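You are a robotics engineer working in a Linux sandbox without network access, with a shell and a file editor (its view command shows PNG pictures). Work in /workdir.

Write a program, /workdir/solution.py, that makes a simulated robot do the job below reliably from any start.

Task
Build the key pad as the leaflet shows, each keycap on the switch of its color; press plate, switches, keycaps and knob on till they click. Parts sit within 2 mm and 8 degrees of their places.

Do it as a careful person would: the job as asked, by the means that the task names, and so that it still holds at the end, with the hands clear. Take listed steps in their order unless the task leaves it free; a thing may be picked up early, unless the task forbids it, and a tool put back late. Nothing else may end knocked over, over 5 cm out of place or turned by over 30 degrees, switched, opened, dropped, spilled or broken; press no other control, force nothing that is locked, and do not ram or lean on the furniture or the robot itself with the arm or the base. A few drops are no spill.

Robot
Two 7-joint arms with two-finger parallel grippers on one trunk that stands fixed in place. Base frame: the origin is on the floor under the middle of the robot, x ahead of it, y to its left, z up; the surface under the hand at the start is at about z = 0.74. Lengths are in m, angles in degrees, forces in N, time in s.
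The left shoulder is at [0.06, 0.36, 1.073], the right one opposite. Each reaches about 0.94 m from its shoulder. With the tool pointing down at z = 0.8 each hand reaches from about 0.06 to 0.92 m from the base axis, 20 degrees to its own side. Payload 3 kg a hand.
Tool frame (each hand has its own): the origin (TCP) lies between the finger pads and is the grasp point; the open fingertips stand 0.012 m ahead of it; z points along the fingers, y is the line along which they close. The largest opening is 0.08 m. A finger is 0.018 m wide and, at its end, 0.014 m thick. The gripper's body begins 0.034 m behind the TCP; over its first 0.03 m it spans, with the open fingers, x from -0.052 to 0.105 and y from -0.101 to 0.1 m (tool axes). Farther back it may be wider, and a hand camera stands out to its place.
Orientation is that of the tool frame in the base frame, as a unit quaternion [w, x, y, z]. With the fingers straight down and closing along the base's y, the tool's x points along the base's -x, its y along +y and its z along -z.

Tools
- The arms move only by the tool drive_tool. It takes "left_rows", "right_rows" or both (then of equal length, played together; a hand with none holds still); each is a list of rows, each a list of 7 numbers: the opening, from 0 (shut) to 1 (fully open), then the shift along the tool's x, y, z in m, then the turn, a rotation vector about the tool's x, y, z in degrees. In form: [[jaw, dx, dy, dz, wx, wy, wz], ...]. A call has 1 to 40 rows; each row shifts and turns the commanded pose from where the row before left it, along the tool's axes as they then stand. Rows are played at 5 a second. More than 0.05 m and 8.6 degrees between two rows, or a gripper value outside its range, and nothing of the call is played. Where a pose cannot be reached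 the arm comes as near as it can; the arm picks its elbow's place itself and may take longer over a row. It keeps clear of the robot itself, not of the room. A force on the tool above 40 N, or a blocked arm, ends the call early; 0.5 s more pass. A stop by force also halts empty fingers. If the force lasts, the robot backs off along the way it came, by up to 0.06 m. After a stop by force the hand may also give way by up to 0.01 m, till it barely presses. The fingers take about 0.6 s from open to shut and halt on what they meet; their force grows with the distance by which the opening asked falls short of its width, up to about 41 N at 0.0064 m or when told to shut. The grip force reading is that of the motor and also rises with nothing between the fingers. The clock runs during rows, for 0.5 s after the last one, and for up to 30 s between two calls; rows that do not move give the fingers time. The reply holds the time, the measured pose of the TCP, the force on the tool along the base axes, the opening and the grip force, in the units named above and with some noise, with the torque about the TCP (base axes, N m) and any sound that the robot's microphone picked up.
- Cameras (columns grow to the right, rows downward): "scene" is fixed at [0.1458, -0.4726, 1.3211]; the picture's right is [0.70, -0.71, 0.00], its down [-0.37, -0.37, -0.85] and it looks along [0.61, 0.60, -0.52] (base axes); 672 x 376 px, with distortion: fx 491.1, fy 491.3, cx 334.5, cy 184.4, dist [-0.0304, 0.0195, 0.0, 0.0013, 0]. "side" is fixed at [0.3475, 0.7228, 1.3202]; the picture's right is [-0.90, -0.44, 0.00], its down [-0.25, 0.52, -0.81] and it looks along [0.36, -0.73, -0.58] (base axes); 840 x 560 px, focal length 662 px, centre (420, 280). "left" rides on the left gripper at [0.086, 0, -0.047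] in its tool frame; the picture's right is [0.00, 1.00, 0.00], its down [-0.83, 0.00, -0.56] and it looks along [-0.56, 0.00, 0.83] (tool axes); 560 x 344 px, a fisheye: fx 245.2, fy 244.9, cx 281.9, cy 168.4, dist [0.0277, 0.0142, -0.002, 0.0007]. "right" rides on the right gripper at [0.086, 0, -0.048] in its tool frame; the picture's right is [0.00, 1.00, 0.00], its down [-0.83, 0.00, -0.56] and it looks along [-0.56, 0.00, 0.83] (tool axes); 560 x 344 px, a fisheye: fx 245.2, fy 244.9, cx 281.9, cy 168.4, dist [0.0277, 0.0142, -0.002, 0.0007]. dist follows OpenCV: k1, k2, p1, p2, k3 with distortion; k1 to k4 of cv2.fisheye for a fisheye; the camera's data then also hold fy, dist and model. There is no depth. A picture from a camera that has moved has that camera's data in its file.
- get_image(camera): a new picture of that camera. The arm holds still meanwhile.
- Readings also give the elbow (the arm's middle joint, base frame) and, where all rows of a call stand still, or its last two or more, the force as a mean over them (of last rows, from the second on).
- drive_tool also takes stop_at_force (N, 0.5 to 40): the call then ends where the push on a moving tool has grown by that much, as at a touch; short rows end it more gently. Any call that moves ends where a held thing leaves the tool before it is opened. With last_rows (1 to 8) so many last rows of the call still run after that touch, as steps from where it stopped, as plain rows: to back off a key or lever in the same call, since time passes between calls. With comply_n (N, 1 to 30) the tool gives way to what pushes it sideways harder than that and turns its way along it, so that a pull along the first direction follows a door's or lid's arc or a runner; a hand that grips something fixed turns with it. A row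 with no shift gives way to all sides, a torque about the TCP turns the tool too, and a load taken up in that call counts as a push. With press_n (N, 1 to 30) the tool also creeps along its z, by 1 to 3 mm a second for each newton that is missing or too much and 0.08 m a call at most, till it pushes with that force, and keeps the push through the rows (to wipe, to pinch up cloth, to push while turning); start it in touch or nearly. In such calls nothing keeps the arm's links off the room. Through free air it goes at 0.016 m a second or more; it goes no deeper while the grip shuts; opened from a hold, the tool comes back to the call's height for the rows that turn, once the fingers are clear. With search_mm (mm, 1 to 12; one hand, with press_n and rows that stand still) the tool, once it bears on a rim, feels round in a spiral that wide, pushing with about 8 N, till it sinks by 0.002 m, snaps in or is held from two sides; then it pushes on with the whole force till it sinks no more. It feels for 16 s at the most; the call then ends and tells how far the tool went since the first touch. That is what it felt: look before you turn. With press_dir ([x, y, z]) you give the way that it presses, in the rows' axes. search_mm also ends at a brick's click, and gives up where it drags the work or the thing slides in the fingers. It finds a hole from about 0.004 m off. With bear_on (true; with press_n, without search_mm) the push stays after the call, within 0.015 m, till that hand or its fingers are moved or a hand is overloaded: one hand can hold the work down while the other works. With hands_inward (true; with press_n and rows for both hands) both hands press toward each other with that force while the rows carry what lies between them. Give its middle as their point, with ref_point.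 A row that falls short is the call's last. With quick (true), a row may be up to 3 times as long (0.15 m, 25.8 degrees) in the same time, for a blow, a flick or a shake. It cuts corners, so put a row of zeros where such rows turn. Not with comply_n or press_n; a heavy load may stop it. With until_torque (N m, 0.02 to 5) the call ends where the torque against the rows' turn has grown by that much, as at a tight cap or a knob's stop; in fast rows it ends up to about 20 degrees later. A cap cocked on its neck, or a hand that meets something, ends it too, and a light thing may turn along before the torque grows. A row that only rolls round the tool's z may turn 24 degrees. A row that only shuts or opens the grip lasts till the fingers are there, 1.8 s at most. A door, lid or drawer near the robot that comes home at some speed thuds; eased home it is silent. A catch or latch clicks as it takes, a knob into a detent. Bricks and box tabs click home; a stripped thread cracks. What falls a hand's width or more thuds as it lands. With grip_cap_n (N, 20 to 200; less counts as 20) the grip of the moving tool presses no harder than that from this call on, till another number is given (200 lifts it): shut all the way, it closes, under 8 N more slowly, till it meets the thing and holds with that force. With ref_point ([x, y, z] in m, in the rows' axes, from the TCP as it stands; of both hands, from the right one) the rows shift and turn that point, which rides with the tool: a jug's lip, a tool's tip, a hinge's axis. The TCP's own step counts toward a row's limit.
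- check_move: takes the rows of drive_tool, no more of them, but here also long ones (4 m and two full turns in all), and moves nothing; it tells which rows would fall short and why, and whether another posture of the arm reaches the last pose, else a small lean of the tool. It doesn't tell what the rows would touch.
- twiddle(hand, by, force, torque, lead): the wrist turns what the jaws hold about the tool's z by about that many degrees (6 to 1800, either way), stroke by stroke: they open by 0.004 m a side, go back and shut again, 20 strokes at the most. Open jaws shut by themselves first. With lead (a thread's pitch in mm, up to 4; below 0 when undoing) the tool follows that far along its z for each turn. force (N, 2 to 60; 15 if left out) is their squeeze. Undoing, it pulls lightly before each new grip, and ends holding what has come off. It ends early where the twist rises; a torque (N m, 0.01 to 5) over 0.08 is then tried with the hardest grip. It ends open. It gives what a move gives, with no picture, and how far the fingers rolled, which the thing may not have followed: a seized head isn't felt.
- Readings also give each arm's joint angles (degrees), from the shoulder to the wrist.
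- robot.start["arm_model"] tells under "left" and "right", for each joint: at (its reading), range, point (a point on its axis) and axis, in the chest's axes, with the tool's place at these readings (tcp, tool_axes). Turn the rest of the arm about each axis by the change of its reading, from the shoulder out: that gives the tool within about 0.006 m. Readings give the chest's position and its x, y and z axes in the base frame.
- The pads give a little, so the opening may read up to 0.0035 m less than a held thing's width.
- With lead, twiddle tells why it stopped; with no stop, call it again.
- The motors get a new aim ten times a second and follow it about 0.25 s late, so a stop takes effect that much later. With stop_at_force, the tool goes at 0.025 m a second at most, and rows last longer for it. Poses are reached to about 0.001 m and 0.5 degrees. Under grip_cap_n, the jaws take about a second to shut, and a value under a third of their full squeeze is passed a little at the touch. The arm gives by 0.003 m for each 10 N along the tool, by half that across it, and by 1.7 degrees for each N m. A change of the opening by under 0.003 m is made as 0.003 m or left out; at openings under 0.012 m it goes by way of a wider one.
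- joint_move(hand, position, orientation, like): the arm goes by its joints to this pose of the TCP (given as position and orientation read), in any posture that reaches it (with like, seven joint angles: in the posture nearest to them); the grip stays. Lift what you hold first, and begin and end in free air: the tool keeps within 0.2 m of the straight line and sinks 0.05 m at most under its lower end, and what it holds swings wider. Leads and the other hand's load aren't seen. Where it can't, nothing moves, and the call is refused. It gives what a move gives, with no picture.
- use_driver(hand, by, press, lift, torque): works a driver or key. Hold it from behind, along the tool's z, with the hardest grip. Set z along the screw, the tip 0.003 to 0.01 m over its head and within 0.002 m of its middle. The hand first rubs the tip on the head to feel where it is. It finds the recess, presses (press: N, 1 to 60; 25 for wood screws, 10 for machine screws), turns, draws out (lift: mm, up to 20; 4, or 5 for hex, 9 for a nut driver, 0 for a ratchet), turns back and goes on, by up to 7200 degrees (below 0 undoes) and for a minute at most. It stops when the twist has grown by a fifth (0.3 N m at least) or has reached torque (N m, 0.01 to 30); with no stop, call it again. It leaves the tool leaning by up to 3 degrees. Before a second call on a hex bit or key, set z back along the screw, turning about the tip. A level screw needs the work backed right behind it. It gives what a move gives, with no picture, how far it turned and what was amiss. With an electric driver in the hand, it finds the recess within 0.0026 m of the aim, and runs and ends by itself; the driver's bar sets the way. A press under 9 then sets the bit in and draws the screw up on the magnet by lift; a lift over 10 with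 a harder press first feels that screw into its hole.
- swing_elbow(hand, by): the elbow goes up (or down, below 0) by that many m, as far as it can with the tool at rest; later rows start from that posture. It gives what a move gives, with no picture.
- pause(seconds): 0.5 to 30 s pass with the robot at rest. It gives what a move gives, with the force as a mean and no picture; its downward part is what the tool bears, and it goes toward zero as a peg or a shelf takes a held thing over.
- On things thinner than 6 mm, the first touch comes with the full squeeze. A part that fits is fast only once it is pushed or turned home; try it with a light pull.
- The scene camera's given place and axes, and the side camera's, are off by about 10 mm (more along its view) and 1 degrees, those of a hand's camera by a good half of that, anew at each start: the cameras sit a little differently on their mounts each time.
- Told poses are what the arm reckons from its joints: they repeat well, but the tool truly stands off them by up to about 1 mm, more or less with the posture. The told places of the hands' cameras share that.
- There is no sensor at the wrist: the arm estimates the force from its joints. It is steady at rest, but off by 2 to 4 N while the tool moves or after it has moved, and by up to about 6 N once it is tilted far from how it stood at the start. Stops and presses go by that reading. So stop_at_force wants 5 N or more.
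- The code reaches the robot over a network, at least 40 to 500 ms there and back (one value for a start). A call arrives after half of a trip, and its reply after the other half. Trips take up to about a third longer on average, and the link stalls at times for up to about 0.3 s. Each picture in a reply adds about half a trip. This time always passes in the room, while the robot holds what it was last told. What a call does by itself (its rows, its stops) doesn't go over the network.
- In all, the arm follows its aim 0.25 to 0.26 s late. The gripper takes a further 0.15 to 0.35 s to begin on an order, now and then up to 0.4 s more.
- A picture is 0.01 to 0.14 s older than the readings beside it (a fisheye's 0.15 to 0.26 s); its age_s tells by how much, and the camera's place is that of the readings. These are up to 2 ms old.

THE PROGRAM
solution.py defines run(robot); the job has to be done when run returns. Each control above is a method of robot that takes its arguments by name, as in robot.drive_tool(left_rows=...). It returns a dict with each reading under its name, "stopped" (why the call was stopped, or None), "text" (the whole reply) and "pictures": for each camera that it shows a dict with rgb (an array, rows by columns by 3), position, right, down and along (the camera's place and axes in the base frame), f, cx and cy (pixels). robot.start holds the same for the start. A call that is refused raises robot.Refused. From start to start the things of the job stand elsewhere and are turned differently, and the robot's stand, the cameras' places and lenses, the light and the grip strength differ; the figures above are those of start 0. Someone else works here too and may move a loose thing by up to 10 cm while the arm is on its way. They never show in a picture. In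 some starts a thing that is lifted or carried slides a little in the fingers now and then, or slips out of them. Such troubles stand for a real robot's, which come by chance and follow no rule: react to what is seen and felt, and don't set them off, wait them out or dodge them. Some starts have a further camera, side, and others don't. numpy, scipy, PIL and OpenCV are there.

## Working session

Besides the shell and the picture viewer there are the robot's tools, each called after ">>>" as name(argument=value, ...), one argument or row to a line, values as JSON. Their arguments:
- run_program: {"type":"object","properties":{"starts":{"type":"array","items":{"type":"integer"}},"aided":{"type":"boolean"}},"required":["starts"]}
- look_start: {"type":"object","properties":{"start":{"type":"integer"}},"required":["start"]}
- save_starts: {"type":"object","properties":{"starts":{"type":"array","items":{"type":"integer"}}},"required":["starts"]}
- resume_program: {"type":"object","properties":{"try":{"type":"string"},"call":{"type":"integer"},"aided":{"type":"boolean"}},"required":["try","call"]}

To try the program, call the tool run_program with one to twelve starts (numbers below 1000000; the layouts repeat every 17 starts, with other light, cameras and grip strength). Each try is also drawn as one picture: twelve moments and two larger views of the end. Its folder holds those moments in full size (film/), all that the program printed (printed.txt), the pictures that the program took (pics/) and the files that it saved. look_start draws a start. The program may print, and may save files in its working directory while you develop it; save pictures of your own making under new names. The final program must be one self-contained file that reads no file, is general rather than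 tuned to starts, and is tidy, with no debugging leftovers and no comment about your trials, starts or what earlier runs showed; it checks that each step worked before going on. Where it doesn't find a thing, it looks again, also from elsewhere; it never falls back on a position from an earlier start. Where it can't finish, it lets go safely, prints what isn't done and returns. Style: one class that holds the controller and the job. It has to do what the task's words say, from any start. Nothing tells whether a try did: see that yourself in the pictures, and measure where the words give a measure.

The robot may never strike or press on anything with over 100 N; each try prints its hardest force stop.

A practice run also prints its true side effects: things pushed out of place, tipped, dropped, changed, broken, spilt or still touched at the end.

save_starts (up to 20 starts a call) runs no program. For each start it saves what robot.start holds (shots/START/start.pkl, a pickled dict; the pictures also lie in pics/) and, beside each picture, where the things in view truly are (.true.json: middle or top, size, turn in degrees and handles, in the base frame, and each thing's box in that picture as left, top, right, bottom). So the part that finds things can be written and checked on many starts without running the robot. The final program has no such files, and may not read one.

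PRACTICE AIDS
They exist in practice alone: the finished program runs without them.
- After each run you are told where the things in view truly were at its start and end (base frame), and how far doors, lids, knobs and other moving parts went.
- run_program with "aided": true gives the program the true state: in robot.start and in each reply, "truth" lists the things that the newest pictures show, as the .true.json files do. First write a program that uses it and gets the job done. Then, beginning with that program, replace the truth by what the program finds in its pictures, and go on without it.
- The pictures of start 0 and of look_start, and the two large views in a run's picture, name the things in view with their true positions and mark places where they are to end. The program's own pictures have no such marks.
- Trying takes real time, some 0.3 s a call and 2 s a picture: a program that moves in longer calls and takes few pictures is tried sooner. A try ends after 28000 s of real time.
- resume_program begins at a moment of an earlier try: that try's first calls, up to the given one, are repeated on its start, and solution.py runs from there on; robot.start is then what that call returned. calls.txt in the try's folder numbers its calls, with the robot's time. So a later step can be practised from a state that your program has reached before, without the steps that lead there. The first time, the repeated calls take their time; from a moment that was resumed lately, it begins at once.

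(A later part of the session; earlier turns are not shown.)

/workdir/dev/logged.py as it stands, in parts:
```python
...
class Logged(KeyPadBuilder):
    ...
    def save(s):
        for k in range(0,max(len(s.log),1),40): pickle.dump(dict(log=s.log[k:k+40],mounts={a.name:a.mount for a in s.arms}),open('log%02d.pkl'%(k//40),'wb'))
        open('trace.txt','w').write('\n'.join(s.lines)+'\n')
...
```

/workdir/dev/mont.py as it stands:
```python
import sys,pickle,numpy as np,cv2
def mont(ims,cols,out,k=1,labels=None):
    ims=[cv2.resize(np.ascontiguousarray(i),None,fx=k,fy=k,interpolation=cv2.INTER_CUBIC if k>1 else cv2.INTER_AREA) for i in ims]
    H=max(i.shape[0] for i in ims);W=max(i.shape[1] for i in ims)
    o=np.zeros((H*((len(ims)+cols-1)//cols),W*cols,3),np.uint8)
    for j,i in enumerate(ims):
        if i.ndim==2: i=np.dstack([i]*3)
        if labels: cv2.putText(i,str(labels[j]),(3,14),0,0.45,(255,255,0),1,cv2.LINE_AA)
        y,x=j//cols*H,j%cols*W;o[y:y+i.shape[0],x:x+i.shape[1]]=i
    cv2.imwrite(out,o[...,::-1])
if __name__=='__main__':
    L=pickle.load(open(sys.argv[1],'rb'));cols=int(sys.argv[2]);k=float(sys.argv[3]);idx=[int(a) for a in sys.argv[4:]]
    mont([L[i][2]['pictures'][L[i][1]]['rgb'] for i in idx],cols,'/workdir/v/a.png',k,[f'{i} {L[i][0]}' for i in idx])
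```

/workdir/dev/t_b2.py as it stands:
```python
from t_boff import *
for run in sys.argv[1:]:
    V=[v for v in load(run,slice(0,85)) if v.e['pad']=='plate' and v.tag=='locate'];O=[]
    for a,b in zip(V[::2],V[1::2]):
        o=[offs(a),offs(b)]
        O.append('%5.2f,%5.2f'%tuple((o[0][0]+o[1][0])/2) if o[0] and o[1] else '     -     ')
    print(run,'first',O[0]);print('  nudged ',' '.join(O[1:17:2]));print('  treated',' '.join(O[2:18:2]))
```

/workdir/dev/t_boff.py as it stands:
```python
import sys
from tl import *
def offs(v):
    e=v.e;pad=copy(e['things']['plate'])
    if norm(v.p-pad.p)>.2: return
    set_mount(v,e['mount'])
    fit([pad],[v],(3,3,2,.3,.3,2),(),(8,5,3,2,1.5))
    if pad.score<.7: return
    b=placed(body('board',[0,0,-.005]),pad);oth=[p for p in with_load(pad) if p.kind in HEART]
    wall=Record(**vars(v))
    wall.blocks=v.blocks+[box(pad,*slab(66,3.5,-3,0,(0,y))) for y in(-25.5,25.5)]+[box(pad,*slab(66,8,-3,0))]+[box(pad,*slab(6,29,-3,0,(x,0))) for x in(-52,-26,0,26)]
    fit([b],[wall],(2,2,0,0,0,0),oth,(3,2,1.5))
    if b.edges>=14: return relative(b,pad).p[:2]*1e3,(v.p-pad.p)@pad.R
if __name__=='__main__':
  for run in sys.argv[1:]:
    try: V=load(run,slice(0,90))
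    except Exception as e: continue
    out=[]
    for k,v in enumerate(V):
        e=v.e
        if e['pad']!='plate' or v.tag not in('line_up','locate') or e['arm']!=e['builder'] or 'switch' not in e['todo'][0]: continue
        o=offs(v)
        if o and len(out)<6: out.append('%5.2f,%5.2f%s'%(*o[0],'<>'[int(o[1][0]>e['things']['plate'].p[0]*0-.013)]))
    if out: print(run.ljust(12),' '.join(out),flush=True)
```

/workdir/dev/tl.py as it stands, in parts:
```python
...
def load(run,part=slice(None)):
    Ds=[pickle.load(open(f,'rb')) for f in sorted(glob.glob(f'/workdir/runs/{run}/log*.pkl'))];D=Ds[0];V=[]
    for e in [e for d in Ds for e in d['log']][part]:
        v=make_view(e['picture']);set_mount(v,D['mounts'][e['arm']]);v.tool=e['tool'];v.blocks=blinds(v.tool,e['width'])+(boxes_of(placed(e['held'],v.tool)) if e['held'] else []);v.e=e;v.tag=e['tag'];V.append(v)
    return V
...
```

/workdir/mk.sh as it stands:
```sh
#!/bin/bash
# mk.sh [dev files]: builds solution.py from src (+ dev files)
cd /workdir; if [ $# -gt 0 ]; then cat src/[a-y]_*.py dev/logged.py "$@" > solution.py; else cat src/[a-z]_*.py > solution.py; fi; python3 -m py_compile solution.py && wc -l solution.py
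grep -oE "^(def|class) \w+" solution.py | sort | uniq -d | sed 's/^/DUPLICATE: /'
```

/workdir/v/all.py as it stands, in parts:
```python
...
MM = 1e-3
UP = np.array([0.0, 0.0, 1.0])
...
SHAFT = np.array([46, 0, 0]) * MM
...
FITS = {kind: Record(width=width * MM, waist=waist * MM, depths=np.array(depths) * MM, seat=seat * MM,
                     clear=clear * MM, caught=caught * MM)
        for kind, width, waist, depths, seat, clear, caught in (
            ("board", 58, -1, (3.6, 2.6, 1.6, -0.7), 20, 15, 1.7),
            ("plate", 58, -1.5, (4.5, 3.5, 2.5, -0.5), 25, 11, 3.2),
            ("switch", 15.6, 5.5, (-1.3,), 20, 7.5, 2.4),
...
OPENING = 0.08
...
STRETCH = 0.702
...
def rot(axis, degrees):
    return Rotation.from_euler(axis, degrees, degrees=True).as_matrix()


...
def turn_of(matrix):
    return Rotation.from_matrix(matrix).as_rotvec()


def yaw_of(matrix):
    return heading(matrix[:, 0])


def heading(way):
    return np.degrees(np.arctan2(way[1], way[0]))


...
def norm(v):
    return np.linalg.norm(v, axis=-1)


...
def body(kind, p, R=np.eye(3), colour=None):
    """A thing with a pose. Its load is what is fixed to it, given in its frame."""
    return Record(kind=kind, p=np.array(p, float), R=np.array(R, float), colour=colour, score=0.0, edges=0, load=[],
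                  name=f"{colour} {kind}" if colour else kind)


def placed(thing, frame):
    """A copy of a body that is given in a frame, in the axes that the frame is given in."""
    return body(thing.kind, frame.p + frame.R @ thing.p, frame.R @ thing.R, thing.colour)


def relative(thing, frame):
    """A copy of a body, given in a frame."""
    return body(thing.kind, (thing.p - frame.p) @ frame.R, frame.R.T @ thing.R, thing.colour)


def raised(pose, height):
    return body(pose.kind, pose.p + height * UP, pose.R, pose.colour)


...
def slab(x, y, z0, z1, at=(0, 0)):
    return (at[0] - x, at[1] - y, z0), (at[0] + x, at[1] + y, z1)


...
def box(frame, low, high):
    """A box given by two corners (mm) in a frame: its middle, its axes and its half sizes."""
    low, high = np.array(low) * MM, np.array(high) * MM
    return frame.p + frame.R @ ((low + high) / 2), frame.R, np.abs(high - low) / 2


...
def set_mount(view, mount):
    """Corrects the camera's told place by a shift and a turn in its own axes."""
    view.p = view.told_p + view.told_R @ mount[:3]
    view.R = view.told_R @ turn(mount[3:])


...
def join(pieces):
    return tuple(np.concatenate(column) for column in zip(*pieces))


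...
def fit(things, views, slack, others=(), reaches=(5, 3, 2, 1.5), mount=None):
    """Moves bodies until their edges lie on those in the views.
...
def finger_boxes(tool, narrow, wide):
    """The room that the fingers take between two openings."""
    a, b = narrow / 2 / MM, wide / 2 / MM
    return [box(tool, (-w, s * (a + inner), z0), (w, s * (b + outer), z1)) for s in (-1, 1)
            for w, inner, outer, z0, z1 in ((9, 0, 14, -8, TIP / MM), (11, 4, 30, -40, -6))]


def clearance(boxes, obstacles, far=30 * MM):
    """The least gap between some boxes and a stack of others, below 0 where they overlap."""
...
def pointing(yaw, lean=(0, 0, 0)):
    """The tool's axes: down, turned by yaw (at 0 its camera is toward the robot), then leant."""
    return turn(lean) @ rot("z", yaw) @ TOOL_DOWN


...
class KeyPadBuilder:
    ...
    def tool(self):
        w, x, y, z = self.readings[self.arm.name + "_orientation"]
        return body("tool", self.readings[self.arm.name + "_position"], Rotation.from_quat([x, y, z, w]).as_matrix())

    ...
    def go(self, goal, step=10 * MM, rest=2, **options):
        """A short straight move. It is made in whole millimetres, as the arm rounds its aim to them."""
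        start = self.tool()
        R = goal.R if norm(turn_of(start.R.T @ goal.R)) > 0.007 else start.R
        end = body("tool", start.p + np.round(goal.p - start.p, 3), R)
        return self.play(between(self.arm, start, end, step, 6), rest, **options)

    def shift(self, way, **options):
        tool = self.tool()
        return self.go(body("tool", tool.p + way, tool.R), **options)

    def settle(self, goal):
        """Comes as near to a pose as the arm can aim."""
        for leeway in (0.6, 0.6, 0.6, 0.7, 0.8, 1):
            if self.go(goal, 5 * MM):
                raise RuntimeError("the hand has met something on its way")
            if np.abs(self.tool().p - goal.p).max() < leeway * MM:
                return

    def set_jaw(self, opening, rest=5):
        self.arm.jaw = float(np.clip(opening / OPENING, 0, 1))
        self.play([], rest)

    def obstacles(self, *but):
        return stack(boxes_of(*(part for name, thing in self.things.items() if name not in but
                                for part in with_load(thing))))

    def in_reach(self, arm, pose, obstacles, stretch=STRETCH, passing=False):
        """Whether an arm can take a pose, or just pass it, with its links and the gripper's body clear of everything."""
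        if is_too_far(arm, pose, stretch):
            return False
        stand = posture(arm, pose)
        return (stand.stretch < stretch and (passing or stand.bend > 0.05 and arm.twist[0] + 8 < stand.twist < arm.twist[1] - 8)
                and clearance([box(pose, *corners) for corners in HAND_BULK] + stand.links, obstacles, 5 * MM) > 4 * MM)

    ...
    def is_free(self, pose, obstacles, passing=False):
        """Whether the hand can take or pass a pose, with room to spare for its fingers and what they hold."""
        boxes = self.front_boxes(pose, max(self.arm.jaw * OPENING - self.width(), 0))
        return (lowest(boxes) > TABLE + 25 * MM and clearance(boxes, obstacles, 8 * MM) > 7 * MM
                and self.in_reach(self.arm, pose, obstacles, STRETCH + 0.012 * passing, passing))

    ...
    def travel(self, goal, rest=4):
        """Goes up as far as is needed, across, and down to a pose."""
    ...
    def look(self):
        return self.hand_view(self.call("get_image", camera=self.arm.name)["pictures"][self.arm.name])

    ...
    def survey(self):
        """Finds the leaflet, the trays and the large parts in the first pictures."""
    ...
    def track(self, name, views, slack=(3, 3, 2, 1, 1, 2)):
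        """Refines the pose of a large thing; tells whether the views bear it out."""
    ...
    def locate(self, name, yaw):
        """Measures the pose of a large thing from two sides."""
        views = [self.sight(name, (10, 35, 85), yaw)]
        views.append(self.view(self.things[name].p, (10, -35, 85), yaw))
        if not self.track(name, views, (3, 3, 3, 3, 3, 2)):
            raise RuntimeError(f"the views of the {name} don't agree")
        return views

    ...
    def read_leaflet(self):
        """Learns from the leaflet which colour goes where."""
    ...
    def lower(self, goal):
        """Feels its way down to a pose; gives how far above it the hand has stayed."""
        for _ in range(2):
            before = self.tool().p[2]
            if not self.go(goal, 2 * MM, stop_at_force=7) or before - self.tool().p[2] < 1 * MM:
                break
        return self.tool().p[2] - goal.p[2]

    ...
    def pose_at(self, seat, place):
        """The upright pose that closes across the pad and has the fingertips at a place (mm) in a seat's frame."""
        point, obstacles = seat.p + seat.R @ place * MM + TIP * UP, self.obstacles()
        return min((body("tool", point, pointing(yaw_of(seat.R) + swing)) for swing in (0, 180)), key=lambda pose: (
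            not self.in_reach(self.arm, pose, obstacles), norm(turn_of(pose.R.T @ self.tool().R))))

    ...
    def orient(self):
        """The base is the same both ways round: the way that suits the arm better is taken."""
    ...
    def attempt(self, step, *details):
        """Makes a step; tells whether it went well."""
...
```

```bash
cd /workdir/dev; cat > t_b3.py <<'E'
from t_boff import *
for run in sys.argv[1:]:
    V=load(run,slice(0,110));out=[]
    for k,v in enumerate(V):
        e=v.e
        if v.tag not in('line_up','locate') or e['arm']!=e['builder']: continue
        if e['pad']!='plate':
            if e['todo'][0]!='plate' or v.tag!='locate' or e['things']['plate'].p[2]<.763: continue
        elif 'switch' not in e['todo'][0]: continue
        o=offs(v)
        if o: out.append('%s%5.2f,%5.2f%s'%('' if e['pad']=='plate' else 'B',*o[0],'<>'[int(o[1][0]>-.013)]))
    print(run.ljust(12),' '.join(out),flush=True)
E
python t_b3.py $(cd ../runs; ls -d 075*); cd ..; for r in runs/075*; do echo $r $(awk '/> centre_board/{on=1;next} /> press/{if(on)exit} on' $r/trace.txt | awk '{print}' | grep -c .); awk '/> centre_board/{on=1;next} /> press/{if(on)exit} on' $r/trace.txt | grep -E '\. [lr] (9|6|8|5) ' | cut -c20-120; done
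```

```text
075_start20  B-0.63,-0.16< B-0.63, 1.08< -0.80, 0.55< -0.64, 0.58< -0.45, 0.73< -0.59, 0.62<
075_start21  B-0.49,-0.24< B-0.47, 1.06< -0.61, 0.49< -0.57, 0.38< -0.37, 0.32<
075_start24  B 0.89, 0.90> B 0.92,-0.33>  0.47, 0.45>  0.83, 0.44>  0.68, 0.55>  0.75, 0.28>  0.79, 0.37>
075_start26  B-0.72,-0.57< B-0.56, 0.48< -0.67, 0.33< -0.51, 0.35< -0.42, 0.42< -0.54, 0.18< -0.28, 0.05<
075_start28  B-0.36,-0.83< B-0.11, 0.24< -0.17,-0.12<  0.04,-0.19<  0.13,-0.27< -0.05,-0.54< -0.15,-0.47<
075_start30  B-1.31,-1.00< B-1.05, 0.27<  0.11, 0.23< -0.00, 0.23<  0.19, 0.18< -0.27,-0.02< -0.11,-0.29<
075_start31  B-1.02,-0.69< B-1.07, 0.32<  0.23,-0.25< -0.27,-0.18< -0.27,-0.21< -0.39,-0.51< -0.41,-0.48<
075_start32  B-0.41,-0.12< B-0.63, 0.97< -0.06, 0.39<  0.11, 0.41<  0.17, 0.35<  0.13, 0.33<  0.11, 0.15<
075_start35  B-0.64,-0.87< B-0.48, 0.33<  0.07,-0.54<  0.04,-0.40<  0.10,-0.38< -0.26,-0.53<
075_start40  B-0.67,-0.30< B-0.70, 0.76<  0.05, 0.45<  0.23, 0.45<  0.22, 0.40< -0.02, 0.39< -0.18, 0.33<
runs/075_start20 14
   . l 9 [723.   43.1 768.9] F [ 1.2 -3.4  0.1] w0.0  
   . l 6 [714.7 192.5 768.8] F [-0.2  1.7  0.4] w0.0  
runs/075_start21 7
   . r 9 [ 709.8 -234.1  769.9] F [4.4 0.2 1.6] w0.0  
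runs/075_start24 13
   . r 5 [ 765.9 -185.2  790.6] F [-0.  -0.9 -1. ] w0.0  
   . r 9 [ 760.9 -181.9  769.2] F [ 2.7 -2.9 -1.4] w0.0  
   . r 5 [ 630.8 -108.6  768.4] F [ 0.1  0.8 -1.2] w0.0  
runs/075_start26 13
   . r 9 [ 714.9 -147.8  769.6] F [ 1.5  4.8 -2. ] w0.0  
   . r 6 [ 715.1 -297.   768.4] F [ 0.7 -3.4 -0.4] w0.0  
runs/075_start28 12
   . r 8 [672.5 -45.9 768.4] F [-2.7  4.4 -0.3] w0.0  
   . r 6 [ 737.  -180.2  768.2] F [-0.2 -1.2 -0.5] w0.0  
runs/075_start30 14
   . r 8 [ 767.3 -269.6  769.9] F [ 2.4 -0.9 -0.4] w0.0  
   . r 6 [ 628.6 -214.5  769.7] F [-4.9  2.1  1. ] w0.0  
runs/075_start31 12
   . r 9 [605.2 -49.  769. ] F [-0.5  4.1 -1.1] w0.0  
   . r 6 [ 622.1 -197.3  768.6] F [ 0.3 -1.2 -0.4] w0.0  
runs/075_start32 18
   . l 8 [673.9  50.7 769.1] F [-1.8 -5.2  0. ] w0.0  
   . l 6 [729.8 188.9 769.1] F [ 0.7  0.8 -0.4] w0.0  
runs/075_start35 7
   . r 5 [657.1 -68.2 791.4] F [-0.4  0.3 -0.8] w0.0  
   . r 6 [661.9 -68.8 768.9] F [0.2 2.  0.3] w0.0  
runs/075_start40 13
   . r 9 [691.1 -22.9 768.1] F [-3.3  3.3 -0.5] w0.0  
   . r 6 [ 732.9 -166.2  767.5] F [-0.1 -1.1 -0.5] w0.0  
```

```bash
cd /workdir/dev; python t_b2.py $(cd ../runs; ls -d 074*) 2>&1 | cut -c1-150; cat > t_dith.py <<'E'
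import sys,pickle,glob,numpy as np
from tl import *
for run in sys.argv[1:]:
    logs=sum([pickle.load(open(f,'rb'))['log'] for f in sorted(glob.glob(f'/workdir/runs/{run}/log*.pkl'))],[])
    seen={}
    for k,l in enumerate(logs):
        T=l['truth']
        if 'base' not in T or 'board' not in T or l['pad']!='plate' or l['tag'] not in('line_up','locate'): continue
        def f(n): return np.array(T[n]['centre'])*1e3
        o=(f('board')-f('base'))@rot('z',T['board']['yaw'])
        if o[2]<15.5: print('   jump at',l['todo'][:1],o.round(1));break
        seen[k]=o
    if seen: print(run,len(seen),np.mean(list(seen.values()),0).round(2))
E
python t_dith.py $(cd ../runs; ls -d 075* 067* 061* 049* 037*) 2>&1
```

```text
074_start0 first  0.48, 0.09
  nudged   0.10, 0.05  0.56,-0.58  0.06,-0.56  0.72, 0.09  0.09, 0.01  0.71,-0.57  0.06,-0.61  0.71, 0.07
  treated  0.38,-0.21  0.46,-0.26  0.31,-0.18  0.36,-0.30  0.49,-0.20  0.63,-0.21  0.40,-0.17  0.39,-0.21
074_start13 first -0.43, 0.21
  nudged  -0.51, 0.24  0.09,-0.74 -0.51,-0.76  0.08, 0.22 -0.52, 0.22  0.09,-0.73 -0.50,-0.71  0.03, 0.18
  treated -0.19,-0.26 -0.17,-0.34 -0.26,-0.31 -0.02,-0.18 -0.10,-0.28 -0.04,-0.24 -0.19,-0.37 -0.09,-0.25
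074_start16 first  0.70,-0.16
  nudged   0.05, 0.15  0.70,-0.35  0.07,-0.36  0.66,-0.02  0.06, 0.14  0.69,-0.36  0.04,-0.37  0.67, 0.08
  treated  0.70,-0.12  0.51,-0.03  0.64,-0.07  0.48,-0.18  0.35,-0.08  0.29, 0.01  0.39,-0.13  0.47,-0.12
074_start19 first -0.48, 0.22
  nudged  -0.46, 0.26  0.17,-0.41 -0.47,-0.36  0.21, 0.34 -0.47, 0.28  0.19,-0.42 -0.42,-0.35  0.13, 0.29
  treated -0.00,-0.06 -0.12, 0.03 -0.05,-0.01 -0.09, 0.06 -0.03, 0.03  0.15, 0.12 -0.10, 0.07 -0.12, 0.00
074_start2 first  0.12,-0.15
  nudged  -0.47, 0.30  0.21,-0.42 -0.47,-0.41  0.21, 0.23 -0.49, 0.34  0.23,-0.35 -0.50,-0.46  0.21, 0.34
  treated -0.09, 0.04 -0.15, 0.02 -0.15, 0.11 -0.11, 0.14 -0.14, 0.09 -0.08, 0.19 -0.14, 0.13 -0.25, 0.11
074_start25 first  0.37,-0.00
  nudged  -0.58, 0.07  0.30,-0.57 -0.60,-0.60  0.36, 0.05 -0.57, 0.08  0.36,-0.64 -0.62,-0.61  0.42, 0.05
  treated -0.27,-0.32 -0.25,-0.27  0.27,-0.25 -0.13,-0.19 -0.48,-0.26 -0.22,-0.28 -0.32,-0.32  0.25,-0.30
074_start26 first  0.31,-0.03
  nudged   1.01, 0.56  0.57,-0.06  0.38,-0.04  0.56, 0.55  0.34, 0.56  0.53,-0.04  0.29, 0.01  0.54, 0.54
  treated  0.03, 0.19  0.17,-0.04  0.22, 0.31  0.54, 0.36  0.09, 0.34  0.20, 0.29  0.39, 0.37  0.15, 0.26
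074_start8 first -0.48, 0.08
  nudged  -0.51, 0.09  0.34,-0.53 -0.55,-0.58  0.37, 0.11 -0.52, 0.10  0.28,-0.53 -0.51,-0.59  0.40, 0.09
  treated -0.16,-0.17 -0.16,-0.18 -0.21,-0.25 -0.26,-0.18 -0.24,-0.17 -0.21,-0.14 -0.06,-0.16 -0.26,-0.17
   jump at ['green keycap'] [ 3.1 -0.5 15. ]
037_start0 10 [ 0.22 -0.23 16.  ]
037_start1 7 [-0.12  0.7  16.  ]
037_start10 14 [ 0.25  0.14 16.  ]
037_start12 23 [ 0.12 -0.25 16.  ]
037_start14 13 [-0.03 -0.3  16.  ]
037_start3 5 [ 0.  0. 16.]
037_start5 13 [ 0.29 -0.13 16.  ]
037_start9 24 [ 0.29  0.04 16.  ]
049_start11 10 [ 0.54 -0.26 16.  ]
049_start13 12 [ 0.12  0.14 16.  ]
049_start15 15 [ 0.13 -0.16 16.  ]
   jump at ['blue switch'] [ 3.1  0.6 15. ]
049_start16 2 [ 0.  0. 16.]
049_start17 20 [ 0.28  0.1  16.  ]
061_start11 12 [ 0.53 -0.25 16.  ]
   jump at ['orange switch'] [ 3.2  0.2 15. ]
061_start13 4 [-0.09  0.23 16.  ]
061_start19 13 [ 0.21 -0.06 16.  ]
061_start23 12 [-0.28  0.25 16.  ]
061_start25 13 [-0.28  0.55 16.  ]
061_start27 13 [ 0.24  0.05 16.  ]
067_start18 13 [ 0.21  0.12 16.  ]
067_start22 15 [ 0.58 -0.18 16.  ]
067_start29 13 [-0.44 -0.22 16.  ]
   jump at ['knob'] [ 3.  -0.4 15. ]
067_start33 12 [-0.16 -0.57 16.  ]
067_start34 13 [-0.03  0.11 16.  ]
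   jump at ['orange keycap'] [ 2.1  0.8 15. ]
075_start20 11 [-0.14  0.56 16.  ]
075_start21 13 [-0.04  0.3  16.  ]
075_start24 13 [ 0.23  0.22 16.  ]
075_start26 13 [-0.38  0.08 16.  ]
075_start28 13 [ 0.14 -0.07 16.  ]
075_start30 13 [-0.04 -0.1  16.  ]
075_start31 13 [-0.11 -0.22 16.  ]
075_start32 13 [ 0.36  0.14 16.  ]
075_start35 13 [ 0.55 -0.45 16.  ]
075_start40 14 [ 0.37  0.26 16.  ]
```

```bash
cd /workdir; sed -n 12,50p dev/x50.py; for r in runs/069* runs/070* runs/071* runs/074*; do echo "$r: $(grep -i glitch $r/printed.txt | head -2 | tr '\n' ' ' | cut -c1-150)"; done; sed -n 12,40p dev/x51.py;  sed -n 12,40p dev/x53.py
```

```text
        t=s.tool();out=unit((t.p-s.arm.shoulder)*[1,1,0])
        for c in range(8):
            P=[]
            for k in range(1,7): P+=[body('tool',t.p-2*k*MM*UP+np.round(out*MM*(k//2.6),3),t.R)]*2
            P+=[body('tool',t.p-k*MM*UP,t.R) for k in(7,3,0,0,0)]
            s.play(P*2,0)
            if s.pops:
                s.shift(30*MM*UP);s.locate('plate',heading(s.things['plate'].p-s.arm.shoulder));print(tag,'POP block',blk,'call',c,boff(s));return True
        s.shift(30*MM*UP)
    print(tag,'ok',boff(s),end='; ')
def nudge(s,a):
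    s.locate('plate',heading(s.things['plate'].p-s.arm.shoulder));pad=s.things['plate'];way=pad.R@rot('z',a)[:,0]
    R=min((pointing(yaw_of(pad.R)+sw) for sw in(0,180)),key=lambda R:norm(turn_of(R.T@s.tool().R)))
    pose=body('tool',pad.p+pad.R@SHAFT+(9*MM+TIP)*UP,R);s.arm.jaw=.2
    s.travel(raised(pose,25*MM),rest=6);s.go(pose,3*MM);s.set_jaw(0);s.shift(way*3*MM,step=MM);s.set_jaw(.016);s.shift(25*MM*UP)
def run(robot):
    s=Logged(robot)
    try:
        s.survey();s.prepare();s.read_leaflet();s.orient()
        s.todo=["board","plate"]+[f"{c} switch" for c in s.colours]
        while 'plate' in s.todo and s.robot.n<250: s.attempt(s.advance,s.todo[0])
        print('yaw %.0f'%yaw_of(s.things['plate'].R),end=' ')
        if cycles(s,3,'plain'): return
        for a in(0,180,90):
            nudge(s,a)
            if cycles(s,2,'n%d'%a): return
        while len(s.todo)>5 and s.robot.n<600: s.attempt(s.advance,s.todo[0])
        cycles(s,3,'switch')
    except Exception: traceback.print_exc(limit=-2)
    finally: s.save();print('calls',s.robot.n,'t',s.readings['t'])
runs/069_start0: 
runs/069_start13: 
runs/069_start16: 
runs/069_start2: yaw -30 plain ok [ 0.  0. 16.]; n0 ok [ 0.87  0.5  16.  ]; n180 ok [ 0.  0. 16.]; n90 GLITCH silent 1 [ 1.73  1.   15.  ] 
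runs/069_start20: 
runs/069_start26: yaw 90 plain ok [-1. -0. 16.]; n0 ok [ 1.   -0.02 16.  ]; n180 ok [-1.    0.02 16.  ]; n90 ok [-1.98  1.03 15.  ]; switch GLITCH silent 0 [-1.98  1.03
runs/069_start28: 
runs/069_start8: 
runs/070_start0: 0 GLITCH before 0 [ 1.35  0.41 15.  ] 
runs/070_start13: 
runs/070_start14: 
runs/070_start16: 
runs/070_start2: 
runs/070_start26: 
runs/070_start4: 
runs/070_start8: 
runs/071_start0: GLITCH block 8 roll 2.6 pops 1 [ 3.58  0.42 15.  ] 
runs/071_start13: no glitch 
runs/071_start14: no glitch 
runs/071_start16: GLITCH block 17 roll -2.6 pops 0 [ 2.11  0.75 15.  ] 
runs/071_start2: GLITCH block 13 roll -2.2 pops 1 [ 3.1   0.63 15.  ] 
runs/071_start20: no glitch 
runs/071_start26: no glitch 
runs/071_start28: no glitch 
runs/071_start4: no glitch 
runs/071_start8: no glitch 
runs/074_start0: no glitch 
runs/074_start13: GLITCH block 21 C 315 pops 0 0 0 1 [ 4.1  0.6 15. ] 
runs/074_start16: no glitch 
runs/074_start19: no glitch 
runs/074_start2: GLITCH block 17 C 315 pops 0 0 0 1 [ 2.2  0.4 15. ] 
runs/074_start25: no glitch 
runs/074_start26: no glitch 
runs/074_start8: no glitch 
        t=s.tool();out=unit((t.p-s.arm.shoulder)*[1,1,0])
        for c in range(8):
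            P=[]
            for k in range(1,7): P+=[body('tool',t.p-2*k*MM*UP+np.round(out*MM*(k//2.6),3),t.R)]*2
            P+=[body('tool',t.p-k*MM*UP,t.R) for k in(7,3,0,0,0)]
            s.play(P*2,0)
            if s.pops:
                s.shift(30*MM*UP);s.locate('plate',heading(s.things['plate'].p-s.arm.shoulder));print(tag,'POP block',blk,'call',c,boff(s));return True
        if tag<7:
            s.lower(raised(pose,-3*MM));t=s.tool()
            for r in(1,2):
                s.play([body('tool',t.p+[x,y,-MM],t.R) for x,y in[(0,0),*np.round(ring(0*UP,r*1.1,0,8*r)[0][:,:2],3),(r*MM,0),(0,0)]]+[t],1)
        s.shift(30*MM*UP);a=boff(s)[1];s.look()
        if boff(s)[2]<15.5: print(tag,'GLITCH',boff(s));return True
    print('%d:%.1f/%.1f'%(tag,a,boff(s)[1]),end=' ')
def nudge(s,a):
    s.locate('plate',heading(s.things['plate'].p-s.arm.shoulder));pad=s.things['plate'];way=pad.R@rot('z',a)[:,0]
    R=min((pointing(yaw_of(pad.R)+sw) for sw in(0,180)),key=lambda R:norm(turn_of(R.T@s.tool().R)))
    pose=body('tool',pad.p+pad.R@SHAFT+(9*MM+TIP)*UP,R);s.arm.jaw=.2
    s.travel(raised(pose,25*MM),rest=6);s.go(pose,3*MM);s.set_jaw(0);s.shift(way*3*MM,step=MM);s.set_jaw(.016);s.shift(25*MM*UP)
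def run(robot):
    s=Logged(robot)
    try:
        s.survey();s.prepare();s.read_leaflet();s.orient()
        s.todo=["board","plate"]+[f"{c} switch" for c in s.colours]
        while 'plate' in s.todo and s.robot.n<250: s.attempt(s.advance,s.todo[0])
        print('yaw %.0f'%yaw_of(s.things['plate'].R),'z %.1f'%(s.things['plate'].p[2]*1e3),boff(s)[:2].round(1))
        for k in range(14):
            nudge(s,(90,270)[k%2])
            if s.readings['t']>2500: print('no glitch');break
            if k%10==0:
                s.shift(20*MM*UP);s.locate('plate',heading(s.things['plate'].p-s.arm.shoulder))
                if bad(s): print('GLITCH before',k);break
            skew=(k//2)%2;fast=int(c.integers(2))
            pose=s.pose_at(s.things['plate'],(c.uniform(-50,22),c.uniform(-1,1),0))
            if skew: pose.R=pose.R@rot('z',c.choice([-20,20]))@rot('y',c.choice([-6,6]))@rot('x',c.choice([-4,4]))
            s.arm.jaw=0
            if k%10==0: s.travel(raised(pose,22*MM),rest=6)
            s.go(raised(pose,6*MM),rest=3)
            s.shift(-9*MM*UP,step=(1+fast)*MM,stop_at_force=6);t=s.tool();where='lower'
            if not s.pops:
                s.shift(2*MM*UP);t=s.tool()
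                seq=[-1,-4,-4,-1,2]*8 if fast else [0,-1,-2,-3,-2,-1,0,1]*5
                for j in range(2):
                    where='taps';N[skew,fast]+=8 if fast else 5
                    if s.play([raised(t,z*MM) for z in seq],0) or s.pops: break
            s.go(raised(t,6*MM),rest=1)
            if bad(s): print('GLITCH block',k,'skew',skew,'fast',fast,where,'pops',s.pops,boff(s).round(1));break
            if s.pops: print('pop only',k,skew,fast);s.pops=0
    except Exception: traceback.print_exc(limit=-2)
    finally: s.save();print(dict(N))
```

```bash
cd /workdir/dev; sed -n 40,80p tl.py; cat > t_b4.py <<'E'
import sys
from tl import *
def meas(views,pad,slack=(2,2,0,0,0,1),walls=True):
    pad=copy(pad)
    fit([pad],views,(3,3,3,3,3,2),(),(8,5,3,2,1.5))
    b=placed(body('board',[0,0,-.005]),pad)
    W=[]
    for v in views:
        w=Record(**vars(v))
        if walls: w.blocks=v.blocks+[box(pad,*slab(66,3.5,-3,0,(0,y))) for y in(-25.5,25.5)]+[box(pad,*slab(66,8,-3,0))]+[box(pad,*slab(6,29,-3,0,(x,0))) for x in(-52,-26,0,26)]
        W.append(w)
    fit([b],W,slack,(),(3,2,1.5))
    r=relative(b,pad)
    return np.r_[(r.p+r.R@SHAFT-SHAFT)*1e3+[0,0,5],yaw_of(r.R),b.edges,b.score,pad.score],(views[0].p-pad.p)@pad.R*1e3
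if __name__=='__main__':
  for run in sys.argv[1:]:
    V=[v for v in load(run,slice(0,85)) if v.e['pad']=='plate' and v.tag=='locate'];O=[]
    for v in V: set_mount(v,v.e['mount'])
    print(run)
    for k,(a,b) in enumerate(zip(V[::2],V[1::2])):
        if k>8: break
        m,eye=meas([a,b],b.e['things']['plate']);m2,_=meas([a,b],b.e['things']['plate'],(2,2,1,0,0,1))
        print('  ','NT'[k%2==0],m.round(2),m2[:3].round(2),eye.round() if k==0 else '')
E
python t_b4.py $(cd ../runs; ls -d 074*) 2>&1 | cut -c1-150
```

```text
    for f in files:
        for t in json.load(open(f))['things']: T[t['name']]=t
    return T
def start(i):
    s=pickle.load(open(f'/workdir/shots/{i}/start.pkl','rb'));V={}
    for c,p in s['pictures'].items():
        V[c]=logview(('',c,s)) if c in('left','right') else make_view(p)
    return s,V,truths(glob.glob(f'/workdir/shots/{i}/pics/*.true.json'))
def load(run,part=slice(None)):
    Ds=[pickle.load(open(f,'rb')) for f in sorted(glob.glob(f'/workdir/runs/{run}/log*.pkl'))];D=Ds[0];V=[]
    for e in [e for d in Ds for e in d['log']][part]:
        v=make_view(e['picture']);set_mount(v,D['mounts'][e['arm']]);v.tool=e['tool'];v.blocks=blinds(v.tool,e['width'])+(boxes_of(placed(e['held'],v.tool)) if e['held'] else []);v.e=e;v.tag=e['tag'];V.append(v)
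    return V
def u8(v): return (v.rgb*255).astype(np.uint8)
RGB=dict(red=(255,0,0),yellow=(200,180,0),blue=(0,80,255),green=(0,150,0),orange=(255,130,0),purple=(150,0,200),k=(0,0,0),gray=(130,130,130),cyan=(0,220,220))
class Plot:
    def __init__(s,n=380,lim=1):
        s.n=n;s.lim=lim;s.im=np.full((n,n,3),235,np.uint8)
        for r in(.25,.5,.75,1):cv2.circle(s.im,(n//2,n//2),int(r*n/2/lim),(200,200,200))
        for a in range(0,360,30):cv2.line(s.im,(n//2,n//2),(int(n/2*(1+np.cos(np.radians(a)))),int(n/2*(1+np.sin(np.radians(a))))),(200,200,200))
    def scatter(s,x,y,c,**k):
        for a,b in zip(x,y):cv2.circle(s.im,(int(s.n/2*(1+a/s.lim)),int(s.n/2*(1-b/s.lim))),1,RGB[c],-1)
def grid(ims,cols,name):
    h=max(i.shape[0] for i in ims);w=max(i.shape[1] for i in ims);rows=-(-len(ims)//cols);o=np.zeros((rows*h,cols*w,3),np.uint8)
    for k,i in enumerate(ims):o[k//cols*h:k//cols*h+i.shape[0],k%cols*w:k%cols*w+i.shape[1]]=i if i.ndim==3 else i[...,None]
    cv2.imwrite('/workdir/v/'+name+'.png',o[...,::-1])
074_start0
   T [  0.47   0.16   0.     0.1  108.     0.76   0.98] [ 0.66 -0.04  0.44] [ 74. -37. 141.]
   N [  0.08  -0.04   0.    -0.07 113.     0.74   0.97] [ 0.37 -0.12  0.59] 
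   T [  0.42   0.02  -0.     0.19 101.     0.78   0.97] [ 0.78 -0.28  0.79] 
   N [  0.56  -0.41   0.     0.12 100.     0.81   0.99] [ 0.77 -0.65  0.49] 
   T [  0.46  -0.16  -0.     0.09 100.     0.78   0.97] [ 0.66 -0.28  0.43] 
   N [  0.12  -0.32  -0.     0.2  106.     0.78   0.96] [ 0.44 -0.72  0.72] 
   T [  0.29  -0.03   0.     0.2  106.     0.8    0.96] [ 0.39 -0.13  0.24] 
   N [  0.72   0.07   0.     0.05 114.     0.77   0.99] [ 0.81 -0.09  0.28] 
   T [  0.36  -0.09   0.     0.17 102.     0.8    0.97] [ 0.51 -0.13  0.32] 
074_start13
   T [-0.39 -0.17  0.   -0.19 87.    0.57  0.99] [-0.36 -0.13 -0.08] [-46. -66. 127.]
   N [-0.53  0.11  0.   -0.07 93.    0.63  0.99] [-0.46  0.22 -0.19] 
   T [-0.23 -0.37 -0.   -0.11 98.    0.64  0.98] [-0.23 -0.35 -0.01] 
   N [ 0.02 -0.72 -0.   -0.09 86.    0.6   0.97] [-0.21 -0.95  0.46] 
   T [-0.14 -0.63 -0.   -0.28 97.    0.66  0.97] [-0.29 -0.82  0.33] 
   N [-0.47 -0.86 -0.   -0.15 93.    0.68  1.  ] [-0.66 -1.03  0.44] 
   T [-0.25 -0.57  0.   -0.22 94.    0.65  0.98] [-0.34 -0.69  0.21] 
   N [ 0.13 -0.29 -0.   -0.27 84.    0.54  0.95] [ 0.16 -0.26 -0.06] 
   T [ -0.01  -0.34  -0.    -0.1  102.     0.65   0.96] [-0.01 -0.36  0.02] 
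074_start16
   T [ 0.73  0.17 -0.   -0.29 74.    0.58  1.  ] [ 0.21 -0.31 -0.82] [ 66.  47. 130.]
   N [ 0.07  0.53 -0.   -0.06 84.    0.6   0.99] [0.29 0.65 0.35] 
   T [ 0.72  0.44 -0.    0.06 70.    0.55  0.99] [ 0.11 -0.2  -0.95] 
   N [ 0.73 -0.43  0.   -0.13 93.    0.66  0.97] [ 0.41 -0.5  -0.53] 
   T [ 0.53  0.28 -0.    0.1  79.    0.62  0.97] [ 0.13 -0.09 -0.66] 
   N [ 0.09 -0.38  0.   -0.12 96.    0.63  0.98] [-0.3  -0.45 -0.61] 
   T [ 0.64 -0.01  0.   -0.07 78.    0.61  0.98] [ 0.2  -0.21 -0.71] 
   N [ 0.66  0.57 -0.   -0.05 78.    0.61  1.  ] [0.66 0.59 0.  ] 
   T [ 0.47 -0.15  0.   -0.02 91.    0.67  0.97] [ 0.07 -0.35 -0.65] 
074_start19
   T [ -0.46   0.42   0.     0.11 106.     0.66   0.97] [-0.25  0.33 -0.42] [-67. -42. 131.]
   N [ -0.47   0.52   0.     0.19 116.     0.72   0.97] [-0.29  0.37 -0.37] 
   T [ 0.   -0.16 -0.   -0.1  94.    0.64  0.98] [ 0.18 -0.14 -0.39] 
   N [ 0.21 -0.62 -0.01 -0.13 96.    0.63  0.95] [ 0.33 -0.53 -0.3 ] 
   T [ -0.13   0.23   0.     0.13 110.     0.72   0.96] [ 0.15  0.25 -0.5 ] 
   N [ -0.5   -0.35  -0.     0.08 102.     0.69   0.99] [-0.36 -0.27 -0.27] 
   T [-0.34  0.21  0.    0.23 80.    0.54  0.94] [-0.01  0.04 -0.55] 
   N [  0.22   0.57   0.     0.18 104.     0.62   0.94] [ 0.45  0.4  -0.41] 
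   T [-0.1   0.27  0.    0.12 94.    0.62  0.99] [ 0.15  0.25 -0.49] 
074_start2
   T [ 0.02  0.16  0.    0.36 83.    0.56  0.97] [ 0.3   0.23 -0.51] [-76. -48. 132.]
   N [-0.48  0.79  0.    0.33 95.    0.62  0.99] [-0.24  0.63 -0.47] 
   T [-0.11  0.36 -0.    0.21 98.    0.66  0.99] [ 0.13  0.27 -0.43] 
   N [ 0.15 -0.49 -0.    0.   90.    0.61  0.96] [ 0.36 -0.35 -0.38] 
   T [-0.16  0.28  0.    0.11 86.    0.58  1.  ] [ 0.15  0.17 -0.53] 
   N [-0.45 -0.6  -0.   -0.07 83.    0.59  0.97] [-0.05 -0.36 -0.67] 
   T [-0.15  0.21  0.    0.14 87.    0.59  1.  ] [ 0.09  0.26 -0.41] 
   N [ 0.16  0.46  0.    0.08 89.    0.6   0.99] [ 0.52  0.35 -0.58] 
   T [-0.13  0.38  0.    0.27 91.    0.61  0.99] [ 0.15  0.4  -0.45] 
074_start25
   T [ 0.16  0.02  0.   -0.01 74.    0.49  0.93] [-0.09 -0.36  0.57] [-25. -86. 138.]
   N [-0.57 -0.01 -0.   -0.04 97.    0.69  0.96] [-0.64 -0.09  0.24] 
   T [-0.23 -0.32 -0.   -0.02 86.    0.61  0.93] [-0.19 -0.27 -0.1 ] 
   N [ 0.12 -0.49 -0.    0.04 77.    0.55  0.93] [-0.16 -0.93  0.62] 
   T [-0.17 -0.3  -0.   -0.07 86.    0.61  0.94] [-0.39 -0.62  0.5 ] 
   N [-0.59 -0.42 -0.    0.13 83.    0.65  0.98] [-0.81 -0.83  0.62] 
   T [ 0.05 -0.17 -0.    0.07 75.    0.54  0.92] [ 0.12 -0.06 -0.19] 
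   N [ 0.03 -0.02 -0.   -0.05 75.    0.52  0.92] [-0.23 -0.4   0.53] 
   T [-0.08 -0.08 -0.    0.09 85.    0.61  0.92] [-0.09 -0.09 -0.  ] 
074_start26
   T [ 0.17 -0.16  0.   -0.12 84.    0.6   0.98] [ 0.29 -0.31 -0.38] [-48.  66. 134.]
   N [-0.55  0.38  0.   -0.16 84.    0.62  0.97] [-0.54  0.45  0.07] 
   T [-0.2   0.11  0.   -0.09 90.    0.61  1.  ] [-0.15 -0.07 -0.33] 
   N [ 0.48 -0.06 -0.   -0.   94.    0.64  0.96] [ 0.67 -0.35 -0.6 ] 
   T [-0.12 -0.2   0.   -0.17 84.    0.57  0.98] [-0.11 -0.26 -0.15] 
   N [-0.5  -0.16  0.   -0.11 81.    0.55  0.98] [-0.67  0.17  0.64] 
   T [ 0.06  0.19 -0.   -0.1  97.    0.71  0.97] [ 0.16  0.02 -0.26] 
   N [ 0.5   0.48 -0.   -0.07 86.    0.63  0.97] [ 0.67  0.15 -0.74] 
   T [ 0.47  0.34 -0.    0.   97.    0.7   0.96] [ 0.55  0.18 -0.34] 
074_start8
   T [ -0.56  -0.07  -0.    -0.05 107.     0.69   0.97] [-0.57  0.02  0.01] [-24. -80. 140.]
   N [ -0.52  -0.02  -0.    -0.05 120.     0.77   0.98] [-0.5   0.   -0.04] 
   T [-0.26 -0.15 -0.    0.   93.    0.66  0.95] [-0.11  0.01 -0.32] 
   N [ 0.08 -0.41 -0.    0.09 76.    0.54  0.94] [-0.17 -0.68  0.54] 
   T [-0.1  -0.09 -0.    0.05 90.    0.64  0.95] [-0.01  0.04 -0.28] 
   N [ -0.5   -0.56  -0.01  -0.   103.     0.78   0.99] [-0.6  -0.69  0.21] 
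   T [-0.23 -0.18 -0.    0.05 91.    0.65  0.95] [-0.34 -0.32  0.25] 
   N [  0.17   0.02   0.    -0.03 107.     0.65   0.93] [ 0.13 -0.02  0.09] 
   T [ -0.23  -0.18  -0.    -0.01 101.     0.72   0.97] [-0.1  -0.   -0.37] 
```

```bash
cd /workdir
cat > dev/x55.py <<'E'
def boff(s):
    T=s.truth;return (np.array(T['board']['centre'])-T['base']['centre'])@rot('z',T['board']['yaw'])*1e3
Logged.centre_board=lambda s: None
def shot(s,tag,both=False):
    V=[];s.arm.jaw=0
    for sw in((90,0) if both else (90,)):
        pad=s.things['plate'];P=pad.p+pad.R@np.array([-13,0,0])*MM;ob=s.obstacles()
        poses=[body('tool',P-pointing(yaw_of(pad.R)+sw+k)@np.array([50,0,38])*MM,pointing(yaw_of(pad.R)+sw+k)) for k in(0,180)]
        pose=min(poses,key=lambda p:(not s.is_free(p,ob),norm(turn_of(p.R.T@s.tool().R))))
        if not s.is_free(pose,ob): continue
        s.travel(pose);s.tag='m%d %s'%(sw,tag);V.append(s.look())
    if not V or not s.track('plate',V,(4,4,.01,.01,.01,3)): s.locate('plate',heading(s.things['plate'].p-s.arm.shoulder))
    return boff(s)[2]<15.5
def pinch(s,x):
    seat,width=s.things['plate'],FITS['plate'].width
    s.arm.jaw=(width+12*MM)/OPENING
    pose=s.pose_at(seat,(x,0,-8));s.travel(raised(pose,24*MM),rest=5)
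    if s.lower(pose)<2*MM: s.set_jaw(width-3*MM,4);s.set_jaw(width+12*MM,4)
    s.shift(24*MM*UP,step=8*MM)
def flush(s,end,depth):
    pad=s.things['plate'];s.arm.jaw=0;around=s.obstacles('plate')
    pose,way=s.pose_at(pad,(80*end,0,-depth)),-end*pad.R[:,0]
    if not(clearance(finger_boxes(pose,0,0),around)>1.5*MM and s.in_reach(s.arm,pose,around,STRETCH+.008)): return False
    s.travel(raised(pose,22*MM),rest=6);s.settle(raised(pose,12*MM))
    if s.lower(pose)<2*MM:
        s.shift(way*9*MM,step=MM,stop_at_force=10);pad.p=pad.p+way*max((s.tool().p-pose.p)@way-5*MM,0);s.shift(-way*4*MM)
    s.shift(22*MM*UP,step=7*MM);return True
def nudge(s,a):
    pad=s.things['plate'];way=pad.R@rot('z',a)[:,0]
    pose=s.pose_at(pad,(46,0,9));s.arm.jaw=.2
    s.travel(raised(pose,25*MM),rest=5);s.go(pose,4*MM);s.set_jaw(0,3);s.shift(way*3*MM,step=MM);s.set_jaw(.016,3);s.shift(25*MM*UP)
def run(robot):
    s=Logged(robot);N=Counter()
    try:
        s.survey();any(s.attempt(s.prepare) for _ in range(3));s.read_leaflet();s.orient()
        s.todo=["board","plate"]+[f"{c} switch" for c in s.colours]
        while 'plate' in s.todo and s.robot.n<250: s.attempt(s.advance,s.todo[0])
        s.locate('plate',heading(s.things['plate'].p-s.arm.shoulder))
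        if shot(s,'first',True): print('GLITCH at plate');return
        for k in range(8):
            a=(135,315,225,45)[k%4];end=(-1,1,-1,1)[k%4];depth=(7.7,9.2)[k//4]
            nudge(s,a)
            if shot(s,'nudge%d'%a,k<2): print('GLITCH at nudge',k);return
            for e in(end,-end):
                if flush(s,e,depth) and shot(s,'flush%d'%e): print('GLITCH at flush',k);return
            pinch(s,40)
            if shot(s,'pinch',k<4): print('GLITCH at pinch',k);return
        print('no glitch',s.pops)
    except Exception: traceback.print_exc(limit=-2)
    finally: s.save()
E
./mk.sh dev/x55.py
```

```text
2037 solution.py
```

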